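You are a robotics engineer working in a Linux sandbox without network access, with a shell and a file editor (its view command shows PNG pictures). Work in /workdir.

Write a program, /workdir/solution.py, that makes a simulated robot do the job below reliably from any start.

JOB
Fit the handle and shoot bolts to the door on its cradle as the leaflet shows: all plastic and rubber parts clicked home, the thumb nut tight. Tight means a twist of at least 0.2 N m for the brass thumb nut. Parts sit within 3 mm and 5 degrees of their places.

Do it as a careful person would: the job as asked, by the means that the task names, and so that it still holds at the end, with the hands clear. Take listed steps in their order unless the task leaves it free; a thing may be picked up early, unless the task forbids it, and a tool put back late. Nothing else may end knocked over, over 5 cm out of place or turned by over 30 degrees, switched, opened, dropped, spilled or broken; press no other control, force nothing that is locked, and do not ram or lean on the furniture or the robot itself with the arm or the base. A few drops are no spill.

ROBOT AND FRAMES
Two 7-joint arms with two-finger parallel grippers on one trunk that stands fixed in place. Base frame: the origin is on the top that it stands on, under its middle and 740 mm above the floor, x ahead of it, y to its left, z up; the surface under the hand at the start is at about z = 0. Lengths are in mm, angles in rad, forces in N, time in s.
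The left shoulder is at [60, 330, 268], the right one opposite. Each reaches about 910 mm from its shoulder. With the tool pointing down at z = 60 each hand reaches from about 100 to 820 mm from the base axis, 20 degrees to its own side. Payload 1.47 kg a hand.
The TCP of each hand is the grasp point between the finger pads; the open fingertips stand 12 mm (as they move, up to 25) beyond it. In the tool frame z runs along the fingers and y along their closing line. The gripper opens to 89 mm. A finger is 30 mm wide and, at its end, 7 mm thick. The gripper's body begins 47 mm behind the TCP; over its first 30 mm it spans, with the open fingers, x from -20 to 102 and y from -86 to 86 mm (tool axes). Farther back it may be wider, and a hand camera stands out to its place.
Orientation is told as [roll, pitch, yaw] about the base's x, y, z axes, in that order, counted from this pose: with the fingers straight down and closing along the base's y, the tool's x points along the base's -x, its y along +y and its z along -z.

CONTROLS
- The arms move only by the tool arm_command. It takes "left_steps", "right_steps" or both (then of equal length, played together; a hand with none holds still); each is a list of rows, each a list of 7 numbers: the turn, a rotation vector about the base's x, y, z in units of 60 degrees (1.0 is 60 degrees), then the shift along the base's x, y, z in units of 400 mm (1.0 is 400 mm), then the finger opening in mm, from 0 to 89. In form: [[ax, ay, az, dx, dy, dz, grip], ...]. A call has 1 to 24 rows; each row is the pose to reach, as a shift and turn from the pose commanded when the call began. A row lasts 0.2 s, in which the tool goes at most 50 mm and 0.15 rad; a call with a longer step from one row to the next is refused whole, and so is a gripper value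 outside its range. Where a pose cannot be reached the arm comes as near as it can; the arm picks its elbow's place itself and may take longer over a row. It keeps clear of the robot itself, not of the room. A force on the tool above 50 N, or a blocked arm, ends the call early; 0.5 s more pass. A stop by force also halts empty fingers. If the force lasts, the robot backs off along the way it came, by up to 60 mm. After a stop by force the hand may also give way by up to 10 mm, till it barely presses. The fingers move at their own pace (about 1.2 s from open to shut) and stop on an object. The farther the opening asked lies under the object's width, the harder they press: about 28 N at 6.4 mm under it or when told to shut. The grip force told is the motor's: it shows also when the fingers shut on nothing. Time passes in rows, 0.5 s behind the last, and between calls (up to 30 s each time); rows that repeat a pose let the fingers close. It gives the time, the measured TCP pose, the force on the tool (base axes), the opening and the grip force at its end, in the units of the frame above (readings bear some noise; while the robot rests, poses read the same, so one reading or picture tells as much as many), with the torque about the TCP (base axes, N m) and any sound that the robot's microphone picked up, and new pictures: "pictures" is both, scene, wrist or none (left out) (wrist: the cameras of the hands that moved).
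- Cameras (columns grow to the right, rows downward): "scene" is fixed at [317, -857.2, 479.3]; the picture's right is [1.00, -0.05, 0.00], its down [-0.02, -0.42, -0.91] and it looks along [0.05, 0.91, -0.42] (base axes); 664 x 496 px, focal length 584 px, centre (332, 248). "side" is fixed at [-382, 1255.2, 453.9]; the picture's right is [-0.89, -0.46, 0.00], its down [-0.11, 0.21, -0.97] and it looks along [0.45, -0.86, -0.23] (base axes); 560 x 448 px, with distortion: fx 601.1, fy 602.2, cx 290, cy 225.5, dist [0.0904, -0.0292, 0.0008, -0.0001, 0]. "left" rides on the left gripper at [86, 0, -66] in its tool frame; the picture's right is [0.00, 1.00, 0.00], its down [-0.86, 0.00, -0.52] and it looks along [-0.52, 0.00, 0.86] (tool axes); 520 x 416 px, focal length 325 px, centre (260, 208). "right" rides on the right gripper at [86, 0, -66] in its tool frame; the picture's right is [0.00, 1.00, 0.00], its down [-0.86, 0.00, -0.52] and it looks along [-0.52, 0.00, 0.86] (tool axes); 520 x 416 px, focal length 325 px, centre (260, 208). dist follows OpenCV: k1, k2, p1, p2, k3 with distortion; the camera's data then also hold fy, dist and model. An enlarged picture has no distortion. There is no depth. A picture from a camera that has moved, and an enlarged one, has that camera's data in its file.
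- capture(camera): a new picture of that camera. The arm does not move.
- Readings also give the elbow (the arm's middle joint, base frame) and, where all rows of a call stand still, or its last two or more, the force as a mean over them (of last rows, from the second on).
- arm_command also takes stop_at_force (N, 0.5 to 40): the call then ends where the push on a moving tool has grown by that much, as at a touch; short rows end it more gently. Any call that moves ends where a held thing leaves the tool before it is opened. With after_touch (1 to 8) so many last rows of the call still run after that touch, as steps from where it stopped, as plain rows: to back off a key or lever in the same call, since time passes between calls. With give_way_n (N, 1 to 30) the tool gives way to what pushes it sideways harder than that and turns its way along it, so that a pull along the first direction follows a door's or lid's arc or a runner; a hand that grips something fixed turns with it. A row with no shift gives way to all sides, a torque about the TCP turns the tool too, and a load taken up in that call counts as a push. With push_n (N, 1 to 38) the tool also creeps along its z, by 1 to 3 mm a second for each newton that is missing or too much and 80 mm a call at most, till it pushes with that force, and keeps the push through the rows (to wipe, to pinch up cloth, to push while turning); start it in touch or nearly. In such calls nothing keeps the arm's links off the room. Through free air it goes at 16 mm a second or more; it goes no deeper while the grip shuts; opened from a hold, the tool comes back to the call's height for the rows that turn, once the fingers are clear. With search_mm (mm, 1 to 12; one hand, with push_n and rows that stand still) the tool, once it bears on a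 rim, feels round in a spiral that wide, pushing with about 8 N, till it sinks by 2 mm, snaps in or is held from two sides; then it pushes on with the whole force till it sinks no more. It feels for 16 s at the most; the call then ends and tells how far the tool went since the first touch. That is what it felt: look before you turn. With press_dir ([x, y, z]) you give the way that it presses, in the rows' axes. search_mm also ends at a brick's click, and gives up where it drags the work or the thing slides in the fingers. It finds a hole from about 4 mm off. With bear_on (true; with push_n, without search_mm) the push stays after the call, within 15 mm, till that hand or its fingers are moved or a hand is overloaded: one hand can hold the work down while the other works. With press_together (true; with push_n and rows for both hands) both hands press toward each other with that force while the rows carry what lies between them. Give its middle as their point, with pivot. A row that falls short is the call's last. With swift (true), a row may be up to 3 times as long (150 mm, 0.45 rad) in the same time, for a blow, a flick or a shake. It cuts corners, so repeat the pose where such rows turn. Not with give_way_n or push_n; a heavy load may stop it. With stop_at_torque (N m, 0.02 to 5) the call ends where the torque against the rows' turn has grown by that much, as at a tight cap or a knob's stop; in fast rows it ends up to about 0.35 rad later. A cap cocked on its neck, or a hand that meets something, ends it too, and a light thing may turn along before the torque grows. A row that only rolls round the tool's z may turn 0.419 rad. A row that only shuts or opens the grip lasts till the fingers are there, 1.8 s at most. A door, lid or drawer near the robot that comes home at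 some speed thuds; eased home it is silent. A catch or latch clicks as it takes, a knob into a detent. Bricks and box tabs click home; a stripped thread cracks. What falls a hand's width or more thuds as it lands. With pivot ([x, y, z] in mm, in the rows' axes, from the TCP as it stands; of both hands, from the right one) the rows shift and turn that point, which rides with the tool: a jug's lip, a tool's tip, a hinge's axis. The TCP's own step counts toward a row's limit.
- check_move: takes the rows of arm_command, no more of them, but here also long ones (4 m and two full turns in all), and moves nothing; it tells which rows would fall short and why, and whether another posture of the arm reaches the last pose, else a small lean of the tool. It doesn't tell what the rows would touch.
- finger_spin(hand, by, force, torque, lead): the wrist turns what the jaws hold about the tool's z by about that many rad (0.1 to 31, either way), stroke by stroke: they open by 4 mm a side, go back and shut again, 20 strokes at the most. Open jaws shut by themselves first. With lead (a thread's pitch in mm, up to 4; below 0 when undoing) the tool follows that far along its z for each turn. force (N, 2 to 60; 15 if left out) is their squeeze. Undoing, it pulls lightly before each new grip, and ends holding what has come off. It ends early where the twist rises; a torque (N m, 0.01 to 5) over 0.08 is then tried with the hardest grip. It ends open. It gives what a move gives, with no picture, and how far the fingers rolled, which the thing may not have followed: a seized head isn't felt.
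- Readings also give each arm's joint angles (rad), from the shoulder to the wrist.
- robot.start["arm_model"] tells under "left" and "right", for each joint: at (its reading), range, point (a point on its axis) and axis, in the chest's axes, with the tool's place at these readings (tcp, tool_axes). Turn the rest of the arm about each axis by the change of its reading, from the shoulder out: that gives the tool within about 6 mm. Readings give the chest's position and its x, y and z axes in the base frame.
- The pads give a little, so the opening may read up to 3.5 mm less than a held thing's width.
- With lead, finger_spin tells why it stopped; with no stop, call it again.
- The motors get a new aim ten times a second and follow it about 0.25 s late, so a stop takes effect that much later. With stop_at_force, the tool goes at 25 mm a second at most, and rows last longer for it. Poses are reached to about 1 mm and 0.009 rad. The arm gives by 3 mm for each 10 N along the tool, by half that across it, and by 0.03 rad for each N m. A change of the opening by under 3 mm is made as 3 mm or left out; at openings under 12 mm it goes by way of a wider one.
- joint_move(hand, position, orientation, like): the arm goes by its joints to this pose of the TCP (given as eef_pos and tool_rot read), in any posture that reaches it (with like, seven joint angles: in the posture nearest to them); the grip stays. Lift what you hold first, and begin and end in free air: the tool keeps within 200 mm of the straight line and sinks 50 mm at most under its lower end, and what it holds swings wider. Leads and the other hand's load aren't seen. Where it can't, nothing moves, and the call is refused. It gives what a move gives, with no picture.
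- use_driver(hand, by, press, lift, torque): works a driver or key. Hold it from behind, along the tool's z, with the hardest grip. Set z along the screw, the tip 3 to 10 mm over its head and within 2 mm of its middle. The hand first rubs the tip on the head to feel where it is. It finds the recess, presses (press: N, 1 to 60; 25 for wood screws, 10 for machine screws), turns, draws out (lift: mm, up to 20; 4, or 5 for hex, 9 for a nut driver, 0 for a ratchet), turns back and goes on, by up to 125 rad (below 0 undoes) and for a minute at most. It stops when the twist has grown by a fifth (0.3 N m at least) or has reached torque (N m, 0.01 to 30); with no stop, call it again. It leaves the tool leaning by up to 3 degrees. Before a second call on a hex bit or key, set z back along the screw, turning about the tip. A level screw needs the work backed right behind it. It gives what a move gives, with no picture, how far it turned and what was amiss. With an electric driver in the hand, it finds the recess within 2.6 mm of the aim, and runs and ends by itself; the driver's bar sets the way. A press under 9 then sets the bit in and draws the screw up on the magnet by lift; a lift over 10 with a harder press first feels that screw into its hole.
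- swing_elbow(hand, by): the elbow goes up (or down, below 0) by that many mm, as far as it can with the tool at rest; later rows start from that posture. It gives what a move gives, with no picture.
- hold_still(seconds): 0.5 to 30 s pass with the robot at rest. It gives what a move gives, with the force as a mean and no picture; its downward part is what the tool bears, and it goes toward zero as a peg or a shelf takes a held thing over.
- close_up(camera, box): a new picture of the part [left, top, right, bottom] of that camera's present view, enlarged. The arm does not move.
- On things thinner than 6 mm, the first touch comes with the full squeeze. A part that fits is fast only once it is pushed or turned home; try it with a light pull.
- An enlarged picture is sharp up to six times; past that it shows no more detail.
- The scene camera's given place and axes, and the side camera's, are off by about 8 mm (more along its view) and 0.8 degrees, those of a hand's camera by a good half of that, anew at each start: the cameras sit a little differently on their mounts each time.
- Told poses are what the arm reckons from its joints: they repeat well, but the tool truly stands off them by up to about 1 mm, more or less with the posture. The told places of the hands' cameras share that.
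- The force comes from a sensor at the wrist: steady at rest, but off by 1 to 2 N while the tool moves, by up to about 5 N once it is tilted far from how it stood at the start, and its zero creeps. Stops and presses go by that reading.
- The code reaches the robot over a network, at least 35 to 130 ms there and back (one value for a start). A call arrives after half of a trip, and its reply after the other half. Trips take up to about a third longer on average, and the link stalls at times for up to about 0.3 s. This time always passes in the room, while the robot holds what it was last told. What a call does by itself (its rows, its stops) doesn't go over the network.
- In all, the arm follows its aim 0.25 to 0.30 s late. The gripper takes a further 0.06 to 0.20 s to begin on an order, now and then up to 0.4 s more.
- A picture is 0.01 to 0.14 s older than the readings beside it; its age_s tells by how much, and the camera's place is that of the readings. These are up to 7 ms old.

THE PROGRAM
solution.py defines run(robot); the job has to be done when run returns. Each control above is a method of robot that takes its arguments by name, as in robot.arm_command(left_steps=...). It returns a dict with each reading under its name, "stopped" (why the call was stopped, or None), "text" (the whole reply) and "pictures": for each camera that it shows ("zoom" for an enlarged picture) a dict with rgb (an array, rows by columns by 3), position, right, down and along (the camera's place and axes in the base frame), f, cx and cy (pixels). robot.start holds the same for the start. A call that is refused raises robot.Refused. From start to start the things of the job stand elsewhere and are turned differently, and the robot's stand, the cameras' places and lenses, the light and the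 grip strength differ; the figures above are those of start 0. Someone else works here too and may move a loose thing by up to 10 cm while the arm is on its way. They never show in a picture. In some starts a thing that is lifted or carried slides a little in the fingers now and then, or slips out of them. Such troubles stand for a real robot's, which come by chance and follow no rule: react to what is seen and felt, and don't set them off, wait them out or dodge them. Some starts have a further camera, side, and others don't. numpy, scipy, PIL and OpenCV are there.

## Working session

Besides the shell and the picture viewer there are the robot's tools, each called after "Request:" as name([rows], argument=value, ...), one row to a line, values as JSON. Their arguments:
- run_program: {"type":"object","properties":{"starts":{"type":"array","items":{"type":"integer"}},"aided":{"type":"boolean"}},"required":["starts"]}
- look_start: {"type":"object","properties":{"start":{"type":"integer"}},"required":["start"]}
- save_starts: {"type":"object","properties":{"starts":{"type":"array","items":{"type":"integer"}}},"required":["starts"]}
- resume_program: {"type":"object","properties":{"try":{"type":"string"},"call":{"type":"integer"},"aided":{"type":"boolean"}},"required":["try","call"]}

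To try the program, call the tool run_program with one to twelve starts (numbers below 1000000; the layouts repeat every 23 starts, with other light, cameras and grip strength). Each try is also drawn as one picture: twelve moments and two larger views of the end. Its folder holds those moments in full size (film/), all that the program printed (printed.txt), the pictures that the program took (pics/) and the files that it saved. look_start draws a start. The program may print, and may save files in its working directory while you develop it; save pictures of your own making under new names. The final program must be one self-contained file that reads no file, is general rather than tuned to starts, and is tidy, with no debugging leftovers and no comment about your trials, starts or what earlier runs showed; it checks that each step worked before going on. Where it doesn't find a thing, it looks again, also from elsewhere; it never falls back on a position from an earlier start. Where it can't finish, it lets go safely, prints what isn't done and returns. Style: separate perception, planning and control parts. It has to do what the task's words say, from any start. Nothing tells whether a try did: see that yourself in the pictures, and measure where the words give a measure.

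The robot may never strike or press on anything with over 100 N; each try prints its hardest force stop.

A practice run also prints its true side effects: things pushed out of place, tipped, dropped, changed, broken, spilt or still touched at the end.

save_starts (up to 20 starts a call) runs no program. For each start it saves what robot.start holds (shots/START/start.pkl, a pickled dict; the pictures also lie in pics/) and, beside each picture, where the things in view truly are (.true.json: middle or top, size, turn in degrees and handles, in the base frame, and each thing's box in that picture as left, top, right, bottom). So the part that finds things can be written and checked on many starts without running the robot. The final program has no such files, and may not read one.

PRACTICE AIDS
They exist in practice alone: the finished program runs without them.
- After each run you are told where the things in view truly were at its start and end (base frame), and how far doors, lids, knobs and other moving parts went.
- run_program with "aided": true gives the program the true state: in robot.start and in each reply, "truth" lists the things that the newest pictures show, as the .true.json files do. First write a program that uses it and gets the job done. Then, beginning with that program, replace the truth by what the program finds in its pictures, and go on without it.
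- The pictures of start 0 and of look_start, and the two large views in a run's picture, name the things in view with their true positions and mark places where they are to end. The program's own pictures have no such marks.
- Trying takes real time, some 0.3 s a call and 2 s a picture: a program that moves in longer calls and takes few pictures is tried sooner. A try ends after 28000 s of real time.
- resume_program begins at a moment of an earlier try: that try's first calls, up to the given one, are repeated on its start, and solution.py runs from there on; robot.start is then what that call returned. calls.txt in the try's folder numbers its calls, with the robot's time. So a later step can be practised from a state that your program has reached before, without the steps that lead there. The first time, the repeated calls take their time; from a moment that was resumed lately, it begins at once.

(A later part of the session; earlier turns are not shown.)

```bash
cd /workdir && cat src/45_planner.py
```

```text
class Relief:
    """The height of the things over a stretch of the bench, with the things swollen by three margins."""

    def __init__(self, solids, low, high, cell, margins):
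        self.low, self.cell = np.array(low, float), cell
        heights = np.zeros(np.ceil((high - self.low) / cell).astype(int), np.float32)
        for planes, corners in solids.bodies:
            first = np.maximum((corners.min(axis=0)[:2] - margins[0] - self.low) // cell, 0).astype(int)
            last = np.minimum((corners.max(axis=0)[:2] + margins[0] - self.low) // cell + 2, heights.shape).astype(int)
            if np.all(last > first):
                x, y = np.mgrid[first[0]:last[0], first[1]:last[1]] * cell + self.low[:, None, None]
                patch = heights[first[0]:last[0], first[1]:last[1]]
                np.maximum(patch, body_top(planes, x, y, margins[0]), out=patch)
        sizes = [2 * round((margin - margins[0]) / cell) + 1 for margin in margins]
        self.heights = np.dstack([cv2.dilate(heights, cv2.getStructuringElement(cv2.MORPH_ELLIPSE, (size, size)))
                                  for size in sizes])

    def room(self, points):
        """For each row of points, how far the lowest stays above the things, at each margin."""
        points = points.astype(np.float32)
        rows, columns = ((points[..., k] - np.float32(self.low[k])) / np.float32(self.cell) for k in (0, 1))
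        heights = cv2.remap(self.heights, columns, rows, cv2.INTER_NEAREST)
        return np.stack([(points[..., 2] - heights[..., k]).min(axis=1) for k in range(3)], axis=1)

    def room_at(self, tools, probes):
        """The same for probe points that ride with each of some tool poses."""
        probes = np.c_[probes, np.ones(len(probes))].T.astype(np.float32)
        batches = np.array_split(np.asarray(tools, np.float32)[:, :3], len(tools) // 300 + 1)
        return np.vstack([self.room((batch.reshape(-1, 4) @ probes).reshape(len(batch), 3, -1).swapaxes(1, 2))
                          for batch in batches])


@functools.lru_cache(None)
def probes_of(gap, sweep):
    """Probe points on the fingers, and on the rest of the hand."""
    boxes = finger_boxes(gap, sweep)
    return box_probes(boxes[:8], 3.4), box_probes(boxes[8:] + HAND_BOXES, 15.0)


Holds = namedtuple("Holds", "poses widths costs leaders")
Holds.__doc__ = "Tool poses in a part's frame; leaders names for each a hold that is turned the same way."
Berth = namedtuple("Berth", "pose release care anchor perch", defaults=[0.0])
Berth.__doc__ = """A place for a part: how far above it the fingers may let go, the cost of a leaning tool,
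the thing with the hole or pin that takes the part, if any, and how high the part rests till it is made fast."""
Options = namedtuple("Options", "keys tools parts joints costs")
Options.__doc__ = "The holds that work at a berth; a key numbers the hand and the hold."
Grip = namedtuple("Grip", "hand tool part width opening room berth")
Grip.__doc__ = "Poses of the tool and of the part, the part's width, the opening and the room under the fingers."


HEADROOM = 55.0  # how far above its work a hand comes and goes
TILTS = np.radians([a + b for a in range(0, 360, 90) for b in (0, 10, 18, 25, 35, 45, 55, 65, 72, 80)])


@functools.lru_cache(None)
def holds_of(kind):
    """All the ways in which the pads can cover enough of a pinch of this kind of part."""
    body = np.vstack([kind.shape.points, kind.shape.solids.corners])
    offsets = np.array([(across, 0, depth) for across in range(-12, 13, 2) for depth in range(-4, 9)])
    poses, widths, costs, leaders = [], [], [], []
    for pinch in kind.pinches:
        side, tip, endwise = np.cross(pinch.up, pinch.axis), fingertip(pinch.width), pinch.axis is Z
        face = np.array([a * pinch.half_length * side + b * pinch.half_height * pinch.up
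                         for a in np.linspace(-1, 1, 9) for b in np.linspace(-1, 1, 13)])
        tilts = [0.0] if endwise and not kind.folds else TILTS
        for tilt, flip in itertools.product(tilts, (1, -1) if kind.folds == 1 or endwise else (1,)):
            z = -np.cos(tilt) * pinch.up - np.sin(tilt) * side
            R = np.c_[np.cross(flip * pinch.axis, z), flip * pinch.axis, z]
            pads, rest = (points @ R - offsets[:, None] for points in (face, body - pinch.middle))
            # the pads end a little short of the fingertips
            share = ((np.abs(pads[..., 0]) < 14.5) * np.clip(-pads[..., 2] / 2.5 - 0.3, 0, 1)).mean(axis=1)
            in_way = (np.abs(rest[..., 1]) > pinch.width / 2 + 0.3) & (np.abs(rest[..., 0]) < 17) & (rest[..., 2] < 1)
            enough = 0.7 if endwise else 0.1 if pinch.half_height < 1.5 else 0.2
            good = np.flatnonzero((share > enough) & ~(in_way | (rest[..., 2] < -55)).any(axis=1))
            if len(good):
                leaders += [len(poses) + len(good) // 2] * len(good)
            for k in good:
                poses.append(pose(R, pinch.middle + R @ (offsets[k] - tip * Z)))
                hidden = max(-inverse(poses[-1])[0, 3] - 25, 0)  # the seat should lie on the camera's side
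                widths.append(pinch.width)
                costs.append(4 * (1 - share[k]) ** 2 + 0.04 * abs(offsets[k, 0]) + 0.04 * abs(offsets[k, 2] - 4)
                             + 0.3 * hidden)
    return Holds(*map(np.array, (poses, widths, costs, leaders)))


def tool_down(position, yaw, pitch=0.0):
    return pose(turn(yaw * Z) @ turn(pitch * Y) @ TOOL_DOWN, position)


class Planner:
    """Plans for the bench as it is known now, leaving out the things that are being worked on."""

    REGRIP = 4.0  # the cost of setting a part down on its way

    def __init__(self, bench, hands, without=(), failed=()):
        self.bench, self.hands, self.failed = bench, hands, failed
        self.solids = bench.solids(without)
        self.coarse = Relief(self.solids + TRUNK_PLATE, (-200, -1300), (950, 1300), 4.0, (6, 12, 22))
        self._fine = {}

    def fine(self, point):
        key = tuple(np.round(point[:2] / 20))
        if key not in self._fine:
            self._fine[key] = Relief(self.solids, 20 * np.array(key) - 90, 20 * np.array(key) + 90, 0.5, (0.7, 2, 4.5))
        return self._fine[key]

    def postures(self, hand, tools):
        """Joint angles for tool poses, with a cost that is infinite where the arm can't go or rise from."""
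        joints, room = hand.kinematics.solve(tools)
        spare, rows = hand.kinematics.spare(joints), room > 0
        if rows.any():
            raised, room_above = hand.kinematics.solve(at(z=HEADROOM) @ tools[rows])
            room[rows] = np.minimum(room[rows], room_above + 0.02)
            spare[rows] = np.minimum(spare[rows], hand.kinematics.spare(raised))
        clear = self.coarse.room(hand.kinematics.forearm(joints))[:, 0] > 0
        cost = 8 * np.maximum(0.3 - room, 0) + np.maximum(70 - spare, 0) ** 2 / 1000 + 0.5 * hand.parked
        for failed_hand, tool in self.failed:
            alike = (np.linalg.norm(tools[:, :3, 3] - tool[:3, 3], axis=1) < 70) & (failed_hand is hand)
            cost += 5.0 * (alike & ((tools[:, :3, :3] * tool[:3, :3]).sum(axis=(1, 2)) > 2.75))
        return joints, np.where((room > 0.04) & clear & (spare > 0), cost, np.inf)

    def crowding(self, tools, width, sweep):
        """The cost of how near the hand comes to other things at each pose; infinite where it would touch."""
        fingers, body = probes_of(width, sweep)
        room = self.fine(np.median(tools[:, :3, 3], axis=0)).room_at(tools, fingers)
        costs = 1.2 * np.maximum(1.5 - room[:, 0], 0) + (room[:, 1:] < 0.3) @ (2.0, 0.7)
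        costs[room[:, 0] < 0.3] = np.inf
        free = np.isfinite(costs)
        if free.any():
            room = self.coarse.room_at(tools[free], body)
            costs[free] += np.where(room[:, 0] > 3, (room[:, 1:] < (6, 12)) @ (1.5, 0.4), np.inf)
        return costs

    def options(self, kind, holds, berth, placing):
        """The holds that work for picking a part from a berth, or for placing it there."""
        parts = np.array([berth.pose @ face @ twin for face in kind.faces for twin in kind.twins])
        parts[:, 2, 3] += placing * berth.release
        leaders, group = np.unique(holds.leaders, return_inverse=True)
        led = parts[:, None] @ holds.poses[leaders]
        lean, slope = np.arccos(np.clip(-led[..., 2, 2], -1, 1)), np.abs(led[..., 2, 1])
        usable = (lean < 1.16) & (slope < (0.15 if placing else 0.6))
        joints, reach = np.zeros((2, *usable.shape, 7)), np.full((2, *usable.shape), np.inf)
        for side, hand in enumerate(self.hands if usable.any() else ()):
            joints[side][usable], reach[side][usable] = self.postures(hand, led[usable])
        reach += (berth.care if placing else 1.5) * lean ** 2 + 6 * slope + 0.5 * np.maximum(-led[..., 2, 0], 0)
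        reach += 0.3 * berth.release * (placing and berth.anchor is None)
        variant, hold = np.nonzero(np.isfinite(reach).any(axis=0)[:, group])
        tools, costs = parts[variant] @ holds.poses[hold], np.zeros(len(hold))
        for width in np.unique(holds.widths[hold]):
            rows = holds.widths[hold] == width
            costs[rows] = self.crowding(tools[rows], width, 5 if placing else 7)
        costs = costs + reach[:, variant, group[hold]]
        side, row = np.nonzero(np.isfinite(costs))
        return Options(side * len(holds.poses) + hold[row], tools[row], parts[variant[row]],
                       joints[side, variant[row], group[hold[row]]], costs[side, row])

    def _grip(self, holds, options, row, berth, sweeps):
        side, hold = divmod(options.keys[row], len(holds.poses))
        tool, width = options.tools[row], holds.widths[hold]
        rooms = [self.fine(tool[:3, 3]).room_at([tool], probes_of(width, sweep)[0])[0] for sweep in sweeps]
        sweep = max([s for s, room in zip(sweeps, rooms) if room[1] > 0.3], default=sweeps[0])
        return Grip(self.hands[side], tool, options.parts[row], width, width + sweep, rooms[0][0], berth)

    def route(self, part, goals, stops=()):
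        """The first pick and placement on the cheapest way of a part to one of the goals, by way of any stops.

        Gives its cost too, which is infinite where there is no way.
        """
        kind, holds, here = part.kind, holds_of(part.kind), Berth(part.pose, 0, 0, None)
        styles = np.tile(holds.costs, 2)

        def cheapest(options):
            costs = np.full(len(styles), np.inf)
            np.minimum.at(costs, options.keys, options.costs)
            return costs

        pick = self.options(kind, holds, here, False)
        if not len(pick.keys):
            return np.inf, None, None
        berths = [*goals, *stops]
        places = [self.options(kind, holds, berth, True) for berth in berths]
        arrivals = np.array([cheapest(place) for place in places])
        departures = [cheapest(self.options(kind, holds, stop, False)) + styles + self.REGRIP for stop in stops]
        onward = np.r_[np.zeros(len(goals)), np.full(len(stops), np.inf)]
        for _ in range(3):
            remainder = (arrivals + onward[:, None]).min(axis=0)
            onward[len(goals):] = [(departure + remainder).min() for departure in departures]
        totals = arrivals + onward[:, None] + cheapest(pick) + styles
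        best = (np.inf, None, None, None)
        for index, key in zip(*np.unravel_index(np.argsort(totals, axis=None)[:200], totals.shape)):
            if totals[index, key] >= best[0]:
                break
            place, hand = places[index], self.hands[key // len(holds.poses)]
            first, second = np.flatnonzero(pick.keys == key), np.flatnonzero(place.keys == key)
            travel = (np.abs(pick.joints[first] - hand.joints).max(axis=1)[:, None]
                      + np.abs(pick.joints[first, None] - place.joints[second]).max(axis=2))
            costs = pick.costs[first, None] + place.costs[second] + 0.15 * travel + onward[index] + styles[key]
            a, b = np.unravel_index(costs.argmin(), costs.shape)
            best = min(best, (costs[a, b], index, first[a], second[b]), key=lambda choice: choice[0])
        cost, index, first, second = best
        if index is None:
            return np.inf, None, None
        return (cost, self._grip(holds, pick, first, here, (7, 11, 16)),
                self._grip(holds, places[index], second, berths[index], (5, 9)))

    def journey(self, part, seats=()):
        """The route to the first of some seats, with as few stops tried as will do; without seats, to a free spot."""
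        if not seats:
            route = self.route(part, self.spots(part))
            return route if route[0] < 12 else self.route(part, self.spots(part) + self.spots(part, part.pose))
        goals, stops = seats[:1], seats[1:] + self.stands(part.kind)
        route = self.route(part, goals, stops)
        for limit, rest in ((17, None), (28, part.pose)):
            if route[0] > limit:
                stops = stops + self.spots(part, rest)
                route = self.route(part, goals, stops)
        return route

    def placement(self, hand, kind, held, width, berths):
        """The best way to place a part as the hand now holds it, or None."""
        holds = Holds(np.array([inverse(held)]), np.array([width]), np.zeros(1), np.zeros(1, int))
        choices = []
        for berth in berths:
            options = self.options(kind, holds, berth, True)
            costs = options.costs + 0.3 * np.abs(options.joints - hand.joints).max(axis=1, initial=0)
            choices += [(costs[row], options, row, berth) for row in np.flatnonzero(options.keys == hand.side)]
        if not choices:
            return None
        return self._grip(holds, *min(choices, key=lambda choice: choice[0])[1:], (5, 9))

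    def stands(self, kind):
        """The free places on the kit board where a part can stand upright."""
        places = {GUIDE: GUIDE_STANDS, BUFFER: BUFFER_STANDS}.get(kind, []) if self.bench.board else []
        poses = [self.bench.board.pose @ at(x, y, BOARD_TOP) for x, y in places]
        free = [T for T in poses if self.coarse.room_at([T], kind.shape.points * (1, 1, 0))[0, 1] > -1]
        return [Berth(T, 4.0, 2.0, self.bench.board) for T in free]

    def spots(self, part, rest=None, releases=(1.0, 6.0)):
        """Berths on free stretches of the bench, near a part and where both arms reach.

        The part lies there in its usual way, or tilted as in a given pose.
        """
        kind, near = part.kind, part.middle
        rest = kind.rests[0] if rest is None else kind.grounded(rest[:3, :3])
        heights = self.coarse.heights[..., 0]
        rows, columns = np.mgrid[:heights.shape[0]:3, :heights.shape[1]:3].reshape(2, -1)
        points = np.c_[self.coarse.low + self.coarse.cell * np.c_[rows, columns], heights[rows, columns]]
        offsets = points[:, 1] - self.bench.cradle.pose[1, 3]
        inside = (points[:, 0] > 110) & (points[:, 0] < 620) & (offsets > -510) & (offsets < 400)
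        free = np.full(len(points), -kind.radius)
        for level in (0, BOARD_TOP):
            bare = (np.abs(heights - level) < 0.5).astype(np.uint8)
            free += cv2.distanceTransform(bare, cv2.DIST_L2, 5)[rows, columns] * self.coarse.cell
        points, free = points[inside & (free > 12)], free[inside & (free > 12)]
        if not len(points):
            return []
        reaches = np.array([np.linalg.norm((points - hand.kinematics.shoulder)[:, :2], axis=1) for hand in self.hands])
        strain = np.maximum(np.abs(reaches - 430) - 130, 0) / 25
        costs = np.maximum(70 - free, 0) / 8 + 2 * (points[:, 2] > 0) + np.linalg.norm(points - near, axis=1) / 300
        chosen = {int(np.argmin(costs + share)) for share in (strain.min(axis=0), strain.max(axis=0))}
        return [Berth(shifted(T, points[k]), release, 1.5, None)
                for k in chosen for release in releases for T in kind.spun(rest, PI / 3)]

    def placement_aside(self, hand, part, held, width):
        """The same on a free stretch of the bench: lying in its usual way if it can, else as it is held."""
        for rest in (None, tool_down((0, 0, 0), 0) @ held, hand.pose @ held):
            grip = self.placement(hand, part.kind, held, width, self.spots(part, rest, (1, 5, 10, 18)))
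            if grip:
                return grip
        return None

    def _pushers(self, part, frame):
        """Poses of shut fingers just behind a part that is to go along a frame's x, and their costs."""
        corners = apply(inverse(frame) @ part.pose, part.shape.solids.corners)
        (rear, _, low), high = corners.min(axis=0), corners[:, 2].max()
        tools, costs = [], []
        for yaw, pitch, roll in itertools.product(range(4), (0, 0.35, -0.35, 0.7, -0.7), np.arange(-3, 4) * 0.22):
            R = turn(roll * X) @ turn(pitch * Y) @ turn(yaw * PI / 2 * Z) @ TOOL_DOWN
            fingers = probes_of(0.0, 0.0)[0] @ R.T
            for z in (low + 2, (low + high) / 2 - 1):
                rise = z - fingers[:, 2].min()
                tips = fingers[fingers[:, 2] + rise < max(high, z + 1)]
                for aside in (0, -4, 4):
                    tools.append(frame @ pose(R, (rear - 3 - tips[:, 0].max(), aside - tips[:, 1].mean(), rise)))
                    costs.append(3 * pitch ** 2 + 4 * roll ** 2 + 0.2 * abs(aside) + (yaw % 2 == 0) + 0.2 * (z - low))
        return np.array(tools), np.array(costs)

    def _pushes(self, part):
        """The free pushes of a part: each with its shift, the fingers' first poses and their costs."""
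        middle, corners = part.middle, apply(part.pose, part.shape.solids.corners)
        span = part.kind.radius + 190
        around, crowded = (Relief(solids, middle[:2] - span, middle[:2] + span, 1.0, (0.7, 2, 4.5))
                           for solids in (self.solids, self.solids + part.solids))
        core = np.c_[middle[:2] + 0.6 * (corners - middle)[:, :2], np.full(len(corners), corners[:, 2].min())]
        fingers, body = probes_of(0.0, 0.0)
        for heading in np.arange(24) * PI / 12:
            frame = at(*middle[:2], 0, heading)
            tools, costs = self._pushers(part, frame)
            for length in range(0, 131, 10):
                shift = length * frame[:3, 0]
                room = (around if length else crowded).room_at(pose(position=shift) @ tools, fingers)
                clear = (room[:, 0] > 0.3) & (self.coarse.room_at(pose(position=shift) @ tools, body)[:, 0] > 3)
                tools, costs = tools[clear], (costs + 0.3 * (room[:, 1] < 0.3))[clear]
                if not len(tools) or abs(around.room(core[None] + shift)[0, 0]) > 2.5:
                    break
                if length in (20, 40, 60, 90, 130):
                    yield shift, tools, costs

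    def shove(self, part):
        """The best hand, first pose and shift for pushing a part with shut fingers to where it can be taken."""
        corners, pushes, choices = apply(part.pose, part.shape.solids.corners), [], []
        for shift, tools, costs in self._pushes(part):
            gap = min(self.solids.clearance(corners + shift + 3 * Z).min(), 45)
            costs = costs + 0.05 * np.linalg.norm(shift) - 0.1 * gap + 0.1 * max(110 - (part.middle + shift)[0], 0)
            rows = np.argsort(costs)[:120]
            pushes.append((shift, tools[rows], costs[rows]))
        for shift, tools, costs in sorted(pushes, key=lambda push: push[2][0]):
            totals = np.array([costs + sum(self.postures(hand, pose(position=end) @ tools)[1] for end in (0, shift))
                               for hand in self.hands])
            side, row = np.unravel_index(totals.argmin(), totals.shape)
            if np.isfinite(totals[side, row]):
                there = Berth(shifted(part.pose, shift), 0, 0, None)
                picks = self.options(part.kind, holds_of(part.kind), there, False)
                cost = totals[side, row] + picks.costs.min(initial=20) - np.log1p(len(picks.keys))
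                choices.append((cost, self.hands[side], tools[row], shift))
            if len(choices) >= 12 and min(choice[0] for choice in choices) < 3 or len(choices) >= 40:
                break
        return min(choices, key=lambda choice: choice[0])[1:] if choices else None

    def touch(self, point, gap, sweep, leans):
        """The best hand and pose for bringing the fingertips, at a gap, down on a point; or None."""
        tools, costs = [], []
        for yaw, lean in itertools.product(np.arange(24) * PI / 12, leans):
            for across in [12 * np.sign(lean)] if lean else (0, -4, 4) if len(leans) > 1 else (0,):
                tools.append(tool_down(point, yaw, lean) @ at(across, 0, -fingertip(gap)))
                costs.append(30 * lean ** 2 + 0.1 * abs(across))
        tools = np.array(tools)
        return self._best(self.hands, tools, costs + self.crowding(tools, gap, sweep))

    def _best(self, hands, tools, costs):
        choices = []
        for hand in hands:
            joints, reach = self.postures(hand, tools)
            totals = costs + reach + 0.3 * np.abs(joints - hand.joints).max(axis=1)
            choices.append((totals.min(), hand, tools[totals.argmin()]))
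        cost, hand, tool = min(choices, key=lambda choice: choice[0])
        return (hand, tool) if np.isfinite(cost) else None

    def viewpoint(self, hands, point, reach, pitch, radius=0.0, unlike=(), heading=None):
        """The best hand and pose for seeing a point from so far off, from another side than some views."""
        targets = point + radius * np.array([X, -X, Y, -Y, 0 * Z]) + 3 * Z
        others = (self.solids + TRUNK_PLATE).near(point, reach)
        tools, costs = [], []
        for yaw, lean, scale in itertools.product(np.arange(24) * PI / 12, (0.55, 0.25, -0.05, -0.35), (1, 1.3)):
            camera = tool_down((0, 0, 0), yaw, lean) @ hands[0].mount
            eye = point - scale * reach * camera[:3, 2]
            tools.append(tool_down(eye - camera[:3, 3], yaw, lean))
            alike = sum(max(0.6 - angle(eye - point, view.eye - point), 0) for view in unlike)
            hidden = others.hide(targets, eye).mean() if radius else 0
            astray = 0 if heading is None else abs(wrap(yaw - heading))
            costs.append(3 * abs(lean - pitch) + 5 * (scale - 1) + 12 * alike + 6 * hidden + 1.2 * astray)
        tools = np.array(tools)
        room = self.coarse.room_at(tools, self._outline(89.0))[:, 2]
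        return self._best(hands, tools, np.where(room > 25, costs, np.inf))

    def parking(self, hand):
        """A pose out of the other arm's way."""
        place = (170, 2.5 * hand.kinematics.shoulder[1], 330)
        tools = np.array([tool_down(place, yaw) for yaw in np.arange(24) * PI / 12])
        return self._best([hand], tools, 0.0)[1]

    @staticmethod
    def _outline(gap):
        return box_probes(finger_boxes(gap) + HAND_BOXES, 25.0)

    def way(self, hand, target, load=None):
        """A free way to a pose: straight moves out, joint angles across, and straight moves in."""
        probes = np.vstack([self._outline(hand.gap)] + ([] if load is None else [load]))
        tight = hand.kinematics.spare([hand.joints, hand.kinematics.solve(target)[0][0]]).min(initial=0) - 3

        def gates(T):
            """Poses to swing from or to: their cost, the corner on the way, the pose, its joints and the room."""
            outward = (T[:3, 3] - hand.kinematics.shoulder) * (1, 1, 0)
            easier = unit(outward) * np.clip(400 - np.linalg.norm(outward), -180, 120)
            legs = [[shifted(T, lift * Z + share * step) for share in np.linspace(0, 1, 8)]
                    for lift in (0, 30, 65, 110, 170, 250) for step in (0 * X, 110 * X, easier)]
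            legs += [[shifted(T, share * (easier + lift * Z)) for share in np.linspace(0, 1, 8)] for lift in (70, 150)]
            joints, reach = hand.kinematics.solve([leg[k] for leg in legs for k in (0, -1)])
            reach[hand.kinematics.spare(joints) < tight] = -1
            rooms = [self.coarse.room_at(leg, probes)[:, 0].min() + 10 if distance(leg[0], leg[-1]) else np.inf
                     for leg in legs]
            return [(distance(T, leg[0]) + 1.5 * distance(leg[0], leg[-1]), leg[0], leg[-1], q, room)
                    for leg, q, r, room in zip(legs, joints[1::2], np.minimum(reach[::2], reach[1::2]), rooms)
                    if r > 0 or distance(T, leg[-1]) < 1]

        choices = []
        outs = [gate if gate[0] else (*gate[:3], hand.joints, gate[4]) for gate in gates(hand.pose)]
        for out, into in sorted(itertools.product(outs, gates(target)), key=lambda pair: pair[0][0] + pair[1][0]):
            joints = np.linspace(out[3], into[3], int(np.abs(into[3] - out[3]).max() / 0.06) + 2)
            swing = self.coarse.room_at(hand.kinematics.chain(joints)[0], probes)[:, 1:].mean(axis=1).min()
            least = min(out[4], into[4], swing, self.coarse.room(hand.kinematics.forearm(joints))[:, 0].min() + 18,
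                        hand.kinematics.spare(joints).min() - tight + 15)
            choices.append((least, (out[1:3], joints, (into[2], into[1], target))))
            if least >= 18:
                break
        least, way = max(choices, key=lambda choice: choice[0])
        return way if least > 10 else None

    def door_grips(self, door, seat):
        """Tool poses in the door's frame for carrying it by opposite places of its wall, one for each hand."""
        places = [((x, 179.15), 0.0, abs(x) / 30) for x in (0, -25, 25)]
        places += [((x, y), PI / 2, 1.0) for x in (-64.15, 64.15) for y in (140, 120)]
        choices = []
        for (x, y), yaw, cost in places:
            grips = {}
            for hand, side in zip(self.hands, (1, -1)):
                turns = list(itertools.product((0, PI), np.radians(range(-30, 31, 10))))
                holds = np.array([tool_down((side * x, side * y, 5 + 14 * abs(np.sin(lean))), yaw + flip, lean)
                                  @ at(z=-fingertip(2)) for flip, lean in turns])
                costs = 6 * np.square(turns)[:, 1] + sum(self.crowding(T @ holds, 2.0, 16) for T in (door, seat))
                (first, a), (second, b), (_, c) = (self.postures(hand, T @ holds)
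                                                   for T in (door, seat, shifted(door, 110 * Z)))
                costs += a + b + c + np.where(np.abs(first - second).max(axis=1) < 2.5, 0, np.inf)
                grips[hand], cost = holds[costs.argmin()], cost + costs.min()
            choices.append((cost, grips))
        cost, grips = min(choices, key=lambda choice: choice[0])
        return grips if np.isfinite(cost) else None
```

```bash
cd /workdir && cat src/20_shapes.py
```

```text
# ======================================================================================
# Shapes of the things
# ======================================================================================
# The cradle, the door and the kit board have x across the bench and z = 0 at their feet.
# A part has z = 0 at the face on which it is seated, with z up as it is fitted.

SPINDLE_X = -15.0
CRADLE_FLOOR, CRADLE_TOP, BOARD_TOP = 12.0, 52.0, 14.0
BOSS_TOP = 18.2
GUIDE_BOSSES = [(SPINDLE_X - 20 * side, side * y) for side in (1, -1) for y in (70, 140)]
BUFFER_BOSSES = [(46, -150), (46, 150)]
GUIDE_STANDS = [(-30, 54), (-90, 54), (-90, 0), (-90, -54)]
BUFFER_STANDS = [(-30, 0), (-30, -54)]
WASHER_PEG = (90, 54)


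def cradle_shape():
    def tab(thickness, low, high):
        wedge = Shape(3.0).prism([(0, 0), (thickness, 0), (thickness, high), (0, low)], -9, 9)
        return Shape().join(wedge, pose(np.c_[X, Z, -Y]))

    corner, nest = tab(6.7, 5, 10), tab(5.7, 5.7, 10)
    s = Shape(5.0).box(-74.8, 74.8, -199.7, 199.7, 0, CRADLE_FLOOR, "top")
    for k in (-1, 1):
        s.box(-74.8, 74.8, 160 * k, 194.8 * k, CRADLE_FLOOR, CRADLE_TOP)
        for j in (-1, 1):
            s.cylinder(6.6, CRADLE_FLOOR, 13.2, 57 * j, 75 * k, "top", 8)
            s.cylinder(5.5, 13.2, 17.5, 57 * j, 75 * k, "", 6)
            s.join(corner, at(65.6 * j, 169.7 * k, CRADLE_TOP, (j - 1) * PI / 2))
            s.join(corner, at(56 * j, 180.6 * k, CRADLE_TOP, k * PI / 2))
        for y in (0, -62):
            s.join(nest, at(SPINDLE_X + 9.4 * k, y, CRADLE_FLOOR, (k - 1) * PI / 2))
    s.join(nest, at(SPINDLE_X, 12.3, CRADLE_FLOOR, PI / 2))
    s.join(nest, at(SPINDLE_X, -80.3, CRADLE_FLOOR, -PI / 2))
    s.spacing = 2.0
    return s.outline(rectangle(52.6, 65.8, -28, 28), CRADLE_FLOOR + 0.1)


def door_shape():
    s = Shape(6.0).box(-65, 65, -180, 180, 0, 2, "foot")
    for k in (-1, 1):
        notch = SPINDLE_X - 20 * k
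        s.box(65 * k, 63.3 * k, -180, 180, 0, 26, "").line((65 * k, -180, 26), (65 * k, 180, 26))
        for x0, x1, top in ((-65, notch - 7, 26), (notch - 7, notch + 7, BOSS_TOP), (notch + 7, 65, 26)):
            s.box(x0, x1, 180 * k, 178.3 * k, 0, top, "").line((x0, 180 * k, top), (x1, 180 * k, top))
        for j in (-1, 1):
            s.line((notch + 7 * j, 179.3 * k, BOSS_TOP), (notch + 7 * j, 179.3 * k, 26))
            s.line((65 * j, 180 * k, 0), (65 * j, 180 * k, 26))
        s.box(65, 73, 78 * k, 122 * k, 0, 10, "")
    s.spacing = 3.0
    for x, y in GUIDE_BOSSES:
        s.box(x - 21, x + 21, y - 8, y + 8, 2, BOSS_TOP, "top sides")
        s.circle(2.55, BOSS_TOP, x - 13, y).circle(2.55, BOSS_TOP, x + 13, y)
    for x, y in BUFFER_BOSSES:
        s.box(x - 9, x + 9, y - 9, y + 9, 2, 12, "top sides").circle(3.5, 12, x, y)
    for y in (-100, -35, 35, 100):
        s.circle(2, 2.2, 47, y)
    s.box(SPINDLE_X - 20, SPINDLE_X + 20, -20, 20, 2, 6, "top")
    s.spacing = 1.5
    return s.circle(9, 6, SPINDLE_X, 0)


def board_shape():
    s = Shape(6.0).box(-120, 120, -80, 80, 0, BOARD_TOP, "top")
    s.spacing = 1.2
    for x, y in GUIDE_STANDS:
        s.circle(2.8, BOARD_TOP, x - 13, y).circle(2.8, BOARD_TOP, x + 13, y)
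    for x, y in BUFFER_STANDS:
        s.circle(3.7, BOARD_TOP, x, y)
    s.circle(9.2, BOARD_TOP, 30, 54)
    return s.cylinder(6, BOARD_TOP, 21, *WASHER_PEG, "", 8).cylinder(2.6, 21, 31, *WASHER_PEG, "", 8)


def rack_shape():
    s = Shape(4.0).box(-105, 105, -44.2, 44.2, 0, 7, "top")
    for x in (-60, 60):
        s.box(x - 4, x + 4, -42.3, 42.3, 7, 17, "top")
    return s


def leaflet_shape():
    face = Shape(6.0).outline(rectangle(0, 297, -210, 210), 0)
    stand = Shape().prism([(0, 0), (200, 0), (148.5, 257.2)], -210, 210, "")
    return Shape().join(face, pose(turn(-PI / 3 * Y))).join(stand, pose(np.c_[X, Z, -Y]))


def other_kit_shape():
    """The kit board of the next work place."""
    return Shape(4.0).box(-108, 108, -116, 116, 0, 30, "top")


def other_kit_room():
    """That board, with the room that the things on and behind it take."""
    s = other_kit_shape().box(-95, 95, -100, 0, 0, 64).box(-100, 100, 0, 116, 0, 108)
    return s.box(-115, 125, 116, 700, 0, 80).solids


def next_bench_room():
    """The room that the things on the bench to the right take, with y counted from the cradle."""
    return Shape().box(140, 760, -1500, -610, 0, 85).box(280, 760, -1500, -710, 0, 165).solids


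def unexplored_room():
    """The room that things may take on a bench not yet seen."""
    return Shape().box(-150, 900, -1250, 1250, 0, 165).box(520, 900, -1250, 1250, 0, 265).solids


def robot_room():
    """The arms' columns, the trunk and the wall behind the bench."""
    s = Shape().cylinder(48, 0, 110).box(-120, 0, -28, 28, 0, 120).box(752, 940, -1250, 1250, 0, 900)
    s.box(-150, 14, -22, 22, 0, 250).box(-200, -22, -22, 22, 0, 620)
    for y in (-330, 330):
        s.cylinder(66, 0, 16, 60, y).cylinder(50, 16, 300, 60, y).box(-60, 60, y - 30, y + 30, 0, 70)
    return s.solids


def handle_shape():
    s = Shape(2.0).box(-11.9, 79.8, -8.9, 8.9, 0, 9.5).cylinder(8, 9.5, 37, edges="sides")
    s.spacing = 1.3
    s.cylinder(17.1, 37, 39.7, edges="top").cylinder(6, 39.7, 52, edges="foot sides")
    s.box(-4, 4, -4, 4, 52, 68, "top sides").cylinder(3, 68, 85, edges="sides")
    return s.cone(3, 85, 2, 86, edges="top")


def bush_shape():
    s = Shape(1.0).cylinder(13, 0.3, 7.7).circle(6.25, 7.7)
    return s.cylinder(9, -5, 0.3, edges="foot sides").circle(6.25, -5)


def crank_shape():
    plate = [(-27, -7), (-10, -13), (10, -13), (27, -7), (27, 7), (10, 13), (-10, 13), (-27, 7)]
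    s = Shape(1.2).prism(plate, 0, 4).box(-9, 9, -9, 9, 4, 16)
    s.outline(rectangle(-4.25, 4.25, -4.25, 4.25), 16).outline(rectangle(-4.25, 4.25, -4.25, 4.25), 0)
    for x in (-20, 20):
        s.cylinder(3, 4, 15.5, x, 0, "sides", 12).cone(3, 15.5, 2, 16.5, x, 0, "top sides", 12)
    return s


def bolt_shape():
    s = Shape(3.0).prism([(-7, -6), (188, -6), (196, -3), (196, 3), (188, 6), (-7, 6)], 0, 3.8)
    s.spacing = 0.6
    return s.circle(3.35, 3.8).circle(3.35, 0)


def clip_shape():
    return Shape(0.7).cylinder(7, 0, 9.8).cone(7, 9.8, 4.5, 11.6, edges="").circle(3, 0)


def guide_shape():
    s = Shape(1.0).box(-18.8, 18.8, -6.8, 6.8, 4.5, 12.8, "top sides")
    s.line((-7, -6.8, 4.5), (7, -6.8, 4.5)).line((-7, 6.8, 4.5), (7, 6.8, 4.5))
    for k in (-1, 1):
        s.box(6.9 * k, 19 * k, -7, 7, 0, 4.5, "foot sides")
        s.cylinder(2.5, -6, 0, 13 * k, 0, "sides", 12).cone(1.5, -7, 2.5, -6, 13 * k, 0, "foot sides", 12)
    return s


def washer_shape():
    return Shape(0.8).cylinder(11, 0.3, 2.7).circle(3.4, 2.7).circle(3.4, 0.3)


def nut_shape():
    return Shape(1.0).cylinder(12.4, 3.3, 12.6).circle(3.25, 12.6).cylinder(7, 0, 3.3, edges="").circle(3.25, 0)


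def buffer_shape():
    s = Shape(0.8).cylinder(7.95, 0, 15).cone(7.95, 15, 5.95, 17, edges="top sides")
    return s.cylinder(3.5, -5.7, 0, edges="sides").cone(2.55, -7, 3.5, -5.7, edges="foot sides")


Pinch = namedtuple("Pinch", "middle axis width half_length half_height up", defaults=[Z])
Pinch.__doc__ = "Two opposite faces that the fingers can close on."
Colour = namedtuple("Colour", "contrast low high")
Colour.__doc__ = "How a part stands out from its ground, and its range, in redness, yellowness and lightness."

RED = Colour((1.3, 0, 0), (0.42, -0.3, -2), (2, 0.7, 2))
BLUE = Colour((-1, -1, 0), (-2, -2, -2), (-0.08, -0.22, 2))
BRASS = Colour((-1.8, 1.8, 0), (-0.15, 0.36, -2), (0.42, 2, 2))
BLACK = Colour((-0.5, -0.5, -1), (-0.2, -0.25, -3), (0.22, 0.22, -0.1))
PALE = Colour((-1.3, -1.3, 0.9), (-0.15, -0.2, -0.45), (0.17, 0.2, 3))
DARK = Colour((0, 0, 0), (-0.3, -0.35, -3), (0.1, 0.1, 1))


class Kind:
    """A sort of part. folds tells how often it repeats about its z (0 if it is round).

    rests lists how it can lie, the usual way first: the direction that then points down,
    in degrees from its -z and round its z.
    """

    def __init__(self, name, count, shape, colour, folds, rests, pinches, reversible=False):
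        self.name, self.count, self.shape, self.colour = name, count, shape, colour
        self.folds, self.pinches = folds, pinches
        corners = shape.solids.corners
        self.middle = (corners.min(axis=0) + corners.max(axis=0)) / 2
        self.radius = float(np.linalg.norm(corners - self.middle, axis=1).max())
        self.tolerance = 2.3 + 0.02 * self.radius  # how well the pictures tell the place of its far ends
        self.rests = [self.lying(*np.radians(rest)) for rest in rests]
        self.twins = [at(yaw=2 * PI * k / (folds or 24)) for k in range(folds or 24)]
        self.faces = [np.eye(4)] + reversible * [pose(turn(PI * X), 2 * self.middle[2] * Z)]

    def lying(self, tilt, azimuth):
        """The pose of the part on a level ground, with its middle over the origin."""
        down = (np.sin(tilt) * np.cos(azimuth), np.sin(tilt) * np.sin(azimuth), -np.cos(tilt))
        return self.grounded(align(down, -Z))

    def grounded(self, R):
        """The same for a part that is turned by R."""
        return pose(R, -np.r_[(R @ self.middle)[:2], (self.shape.solids.corners @ R[2]).min()])

    def spun(self, T, step):
        """A pose, turned about the vertical through the origin in every way that looks different."""
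        folds = self.folds if abs(T[2, 2]) > 0.999 else 1
        return [at(yaw=a) @ T for a in np.arange(0, 2 * PI / folds - 1e-6, step)] if folds else [T]

    def twin(self, T, like):
        """Of the poses that come to the same as T, the one turned most like another."""
        twins = [T @ face @ twin for face in self.faces for twin in self.twins]
        T = max(twins, key=lambda twin: (twin[:3, :3] * like[:3, :3]).sum())
        return T if self.folds else pose(align(like[:3, 2], T[:3, 2]) @ like[:3, :3], T[:3, 3])

    def misfit(self, T, seat):
        """How far any point of the part is from its place."""
        corners = self.shape.solids.corners
        return float(np.linalg.norm(apply(self.twin(T, seat), corners) - apply(seat, corners), axis=1).max())


HANDLE = Kind("handle", 1, handle_shape(), PALE, 1, [(0, 0), (78, 90), (78, -90), (82, 180), (135, 0)],
              [Pinch((0, 0, 60), X, 8, 4, 8), Pinch((0, 0, 60), Y, 8, 4, 8)])
BUSH = Kind("bush", 1, bush_shape(), PALE, 0, [(0, 0), (90, 90), (53, 90), (180, 90)],
            [Pinch((0, 0, 4), X, 26, 0, 3.7), Pinch((0, 0, 1.35), Z, 12.7, 6, 6, X)])
CRANK = Kind("crank", 1, crank_shape(), BRASS, 2, [(0, 0), (108, 90), (110, 0), (180, 0)],
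             [Pinch((0, 0, 10), Y, 18, 9, 6), Pinch((0, 0, 2), Y, 26, 10, 2), Pinch((0, 0, 2), X, 54, 7, 2),
              Pinch((0, 0, 9.7), X, 46, 0, 5.7)])
BOLT = Kind("shoot bolt", 2, bolt_shape(), DARK, 1, [(0, 0)],
            [Pinch((62, 0, 1.9), turn(a * X) @ Y, 12, 5, 1.9, turn(a * X) @ Z) for a in (0, 0.14, -0.14)], True)
CLIP = Kind("clip", 2, clip_shape(), RED, 0, [(0, 0), (90, 90), (180, 90)],
            [Pinch((0, 0, 5), X, 14, 0, 4.8), Pinch((0, 0, 5.8), Z, 11.6, 4, 4, X)])
GUIDE = Kind("bolt guide", 4, guide_shape(), BLUE, 2, [(90, 90), (180, 0), (0, 0), (90, 0), (50, 90)],
             [Pinch((0, 0, 8.6), Y, 13.8, 12, 4.2), Pinch((0, 0, 6.4), X, 38, 6.8, 6.4),
              Pinch((13, 0, 2.9), Z, 19.8, 3, 2, Y)])
WASHER = Kind("washer", 1, washer_shape(), PALE, 0, [(0, 0)], [Pinch((0, 0, 1.5), X, 22, 0, 1.2)], True)
NUT = Kind("thumb nut", 1, nut_shape(), BRASS, 0, [(0, 0), (90, 90), (180, 90)],
           [Pinch((0, 0, 8), X, 24.8, 0, 4.6), Pinch((0, 0, 6.3), Z, 12.6, 5, 5, X)])
BUFFER = Kind("buffer", 2, buffer_shape(), BLACK, 0, [(90, 90), (180, 90), (0, 0), (50, 90), (135, 90)],
              [Pinch((0, 0, 7.5), X, 16, 0, 7.5), Pinch((0, 0, -3), X, 7, 0, 2.8), Pinch((0, 0, 5), Z, 24, 3, 3, X)])
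SMALL_KINDS = [CRANK, GUIDE, CLIP, NUT, BUSH, WASHER, BUFFER]
KINDS = SMALL_KINDS + [HANDLE, BOLT]
DOOR, CRADLE, BOARD = door_shape(), cradle_shape(), board_shape()
RACK, LEAFLET, OTHER_KIT = rack_shape(), leaflet_shape(), other_kit_shape()
TRUNK_PLATE = Shape().box(0, 76, -28, 28, 85, 120).solids  # the fingers can reach under it


def fingertip(gap):
    """How far the fingertips stand beyond the TCP at this opening."""
    return np.sqrt(55.0 ** 2 - (gap / 2 - 9) ** 2) - 29.3


def finger_boxes(gap, sweep=0.0):
    """The fingers, then their links, as boxes in the tool frame; sweep adds what opening them covers."""
    tip, boxes = fingertip(gap), []
    for half_width, y0, y1, z0, z1 in ((13, 0, 7, -1.1, 0), (15, 0, 7, -3, -1.1), (16, 0, 7, -39, -3),
                                       (8, 7, 13.5, -40, -9), (15, 2, 19, -66, -39), (7, 19, 35, -70, -47),
                                       (7, 35, 51, -84, -60)):
        for k in (-1, 1):
            sides = sorted((k * (gap / 2 + y0), k * (gap / 2 + y1 + sweep / 2)))
            boxes.append((-half_width, half_width, *sides, tip + z0, tip + z1))
    return boxes


HAND_BOXES = [(-21, 31, -50, 50, -80, -47), (-37, 37, -50, 50, -160, -80), (-52, -37, -17, 17, -122, -80),
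              (73, 95, -13, 13, -92, -65), (95, 110, -13, 13, -98, -76), (37, 73, -5, 5, -122, -92),
              (-45, 45, -50, 50, -260, -160)]


def box_probes(boxes, spacing):
    """Points along the edges of boxes in the tool frame, and on the faces that go first."""
    probes = []
    for limits in boxes:
        axes = [np.linspace(low, high, int(np.ceil((high - low) / spacing)) + 1)
                for low, high in zip(limits[::2], limits[1::2])]
        points = np.stack(np.meshgrid(*axes), axis=-1).reshape(-1, 3)
        outermost = (points == limits[::2]) | (points == limits[1::2])
        probes.append(points[(outermost.sum(axis=1) > 1) | (points[:, 2] == limits[5])])
    return np.vstack(probes)


def finger_solids(gap):
    s = Shape()
    for limits in finger_boxes(gap):
        s.box(*limits, edges="")
    return s.solids
```

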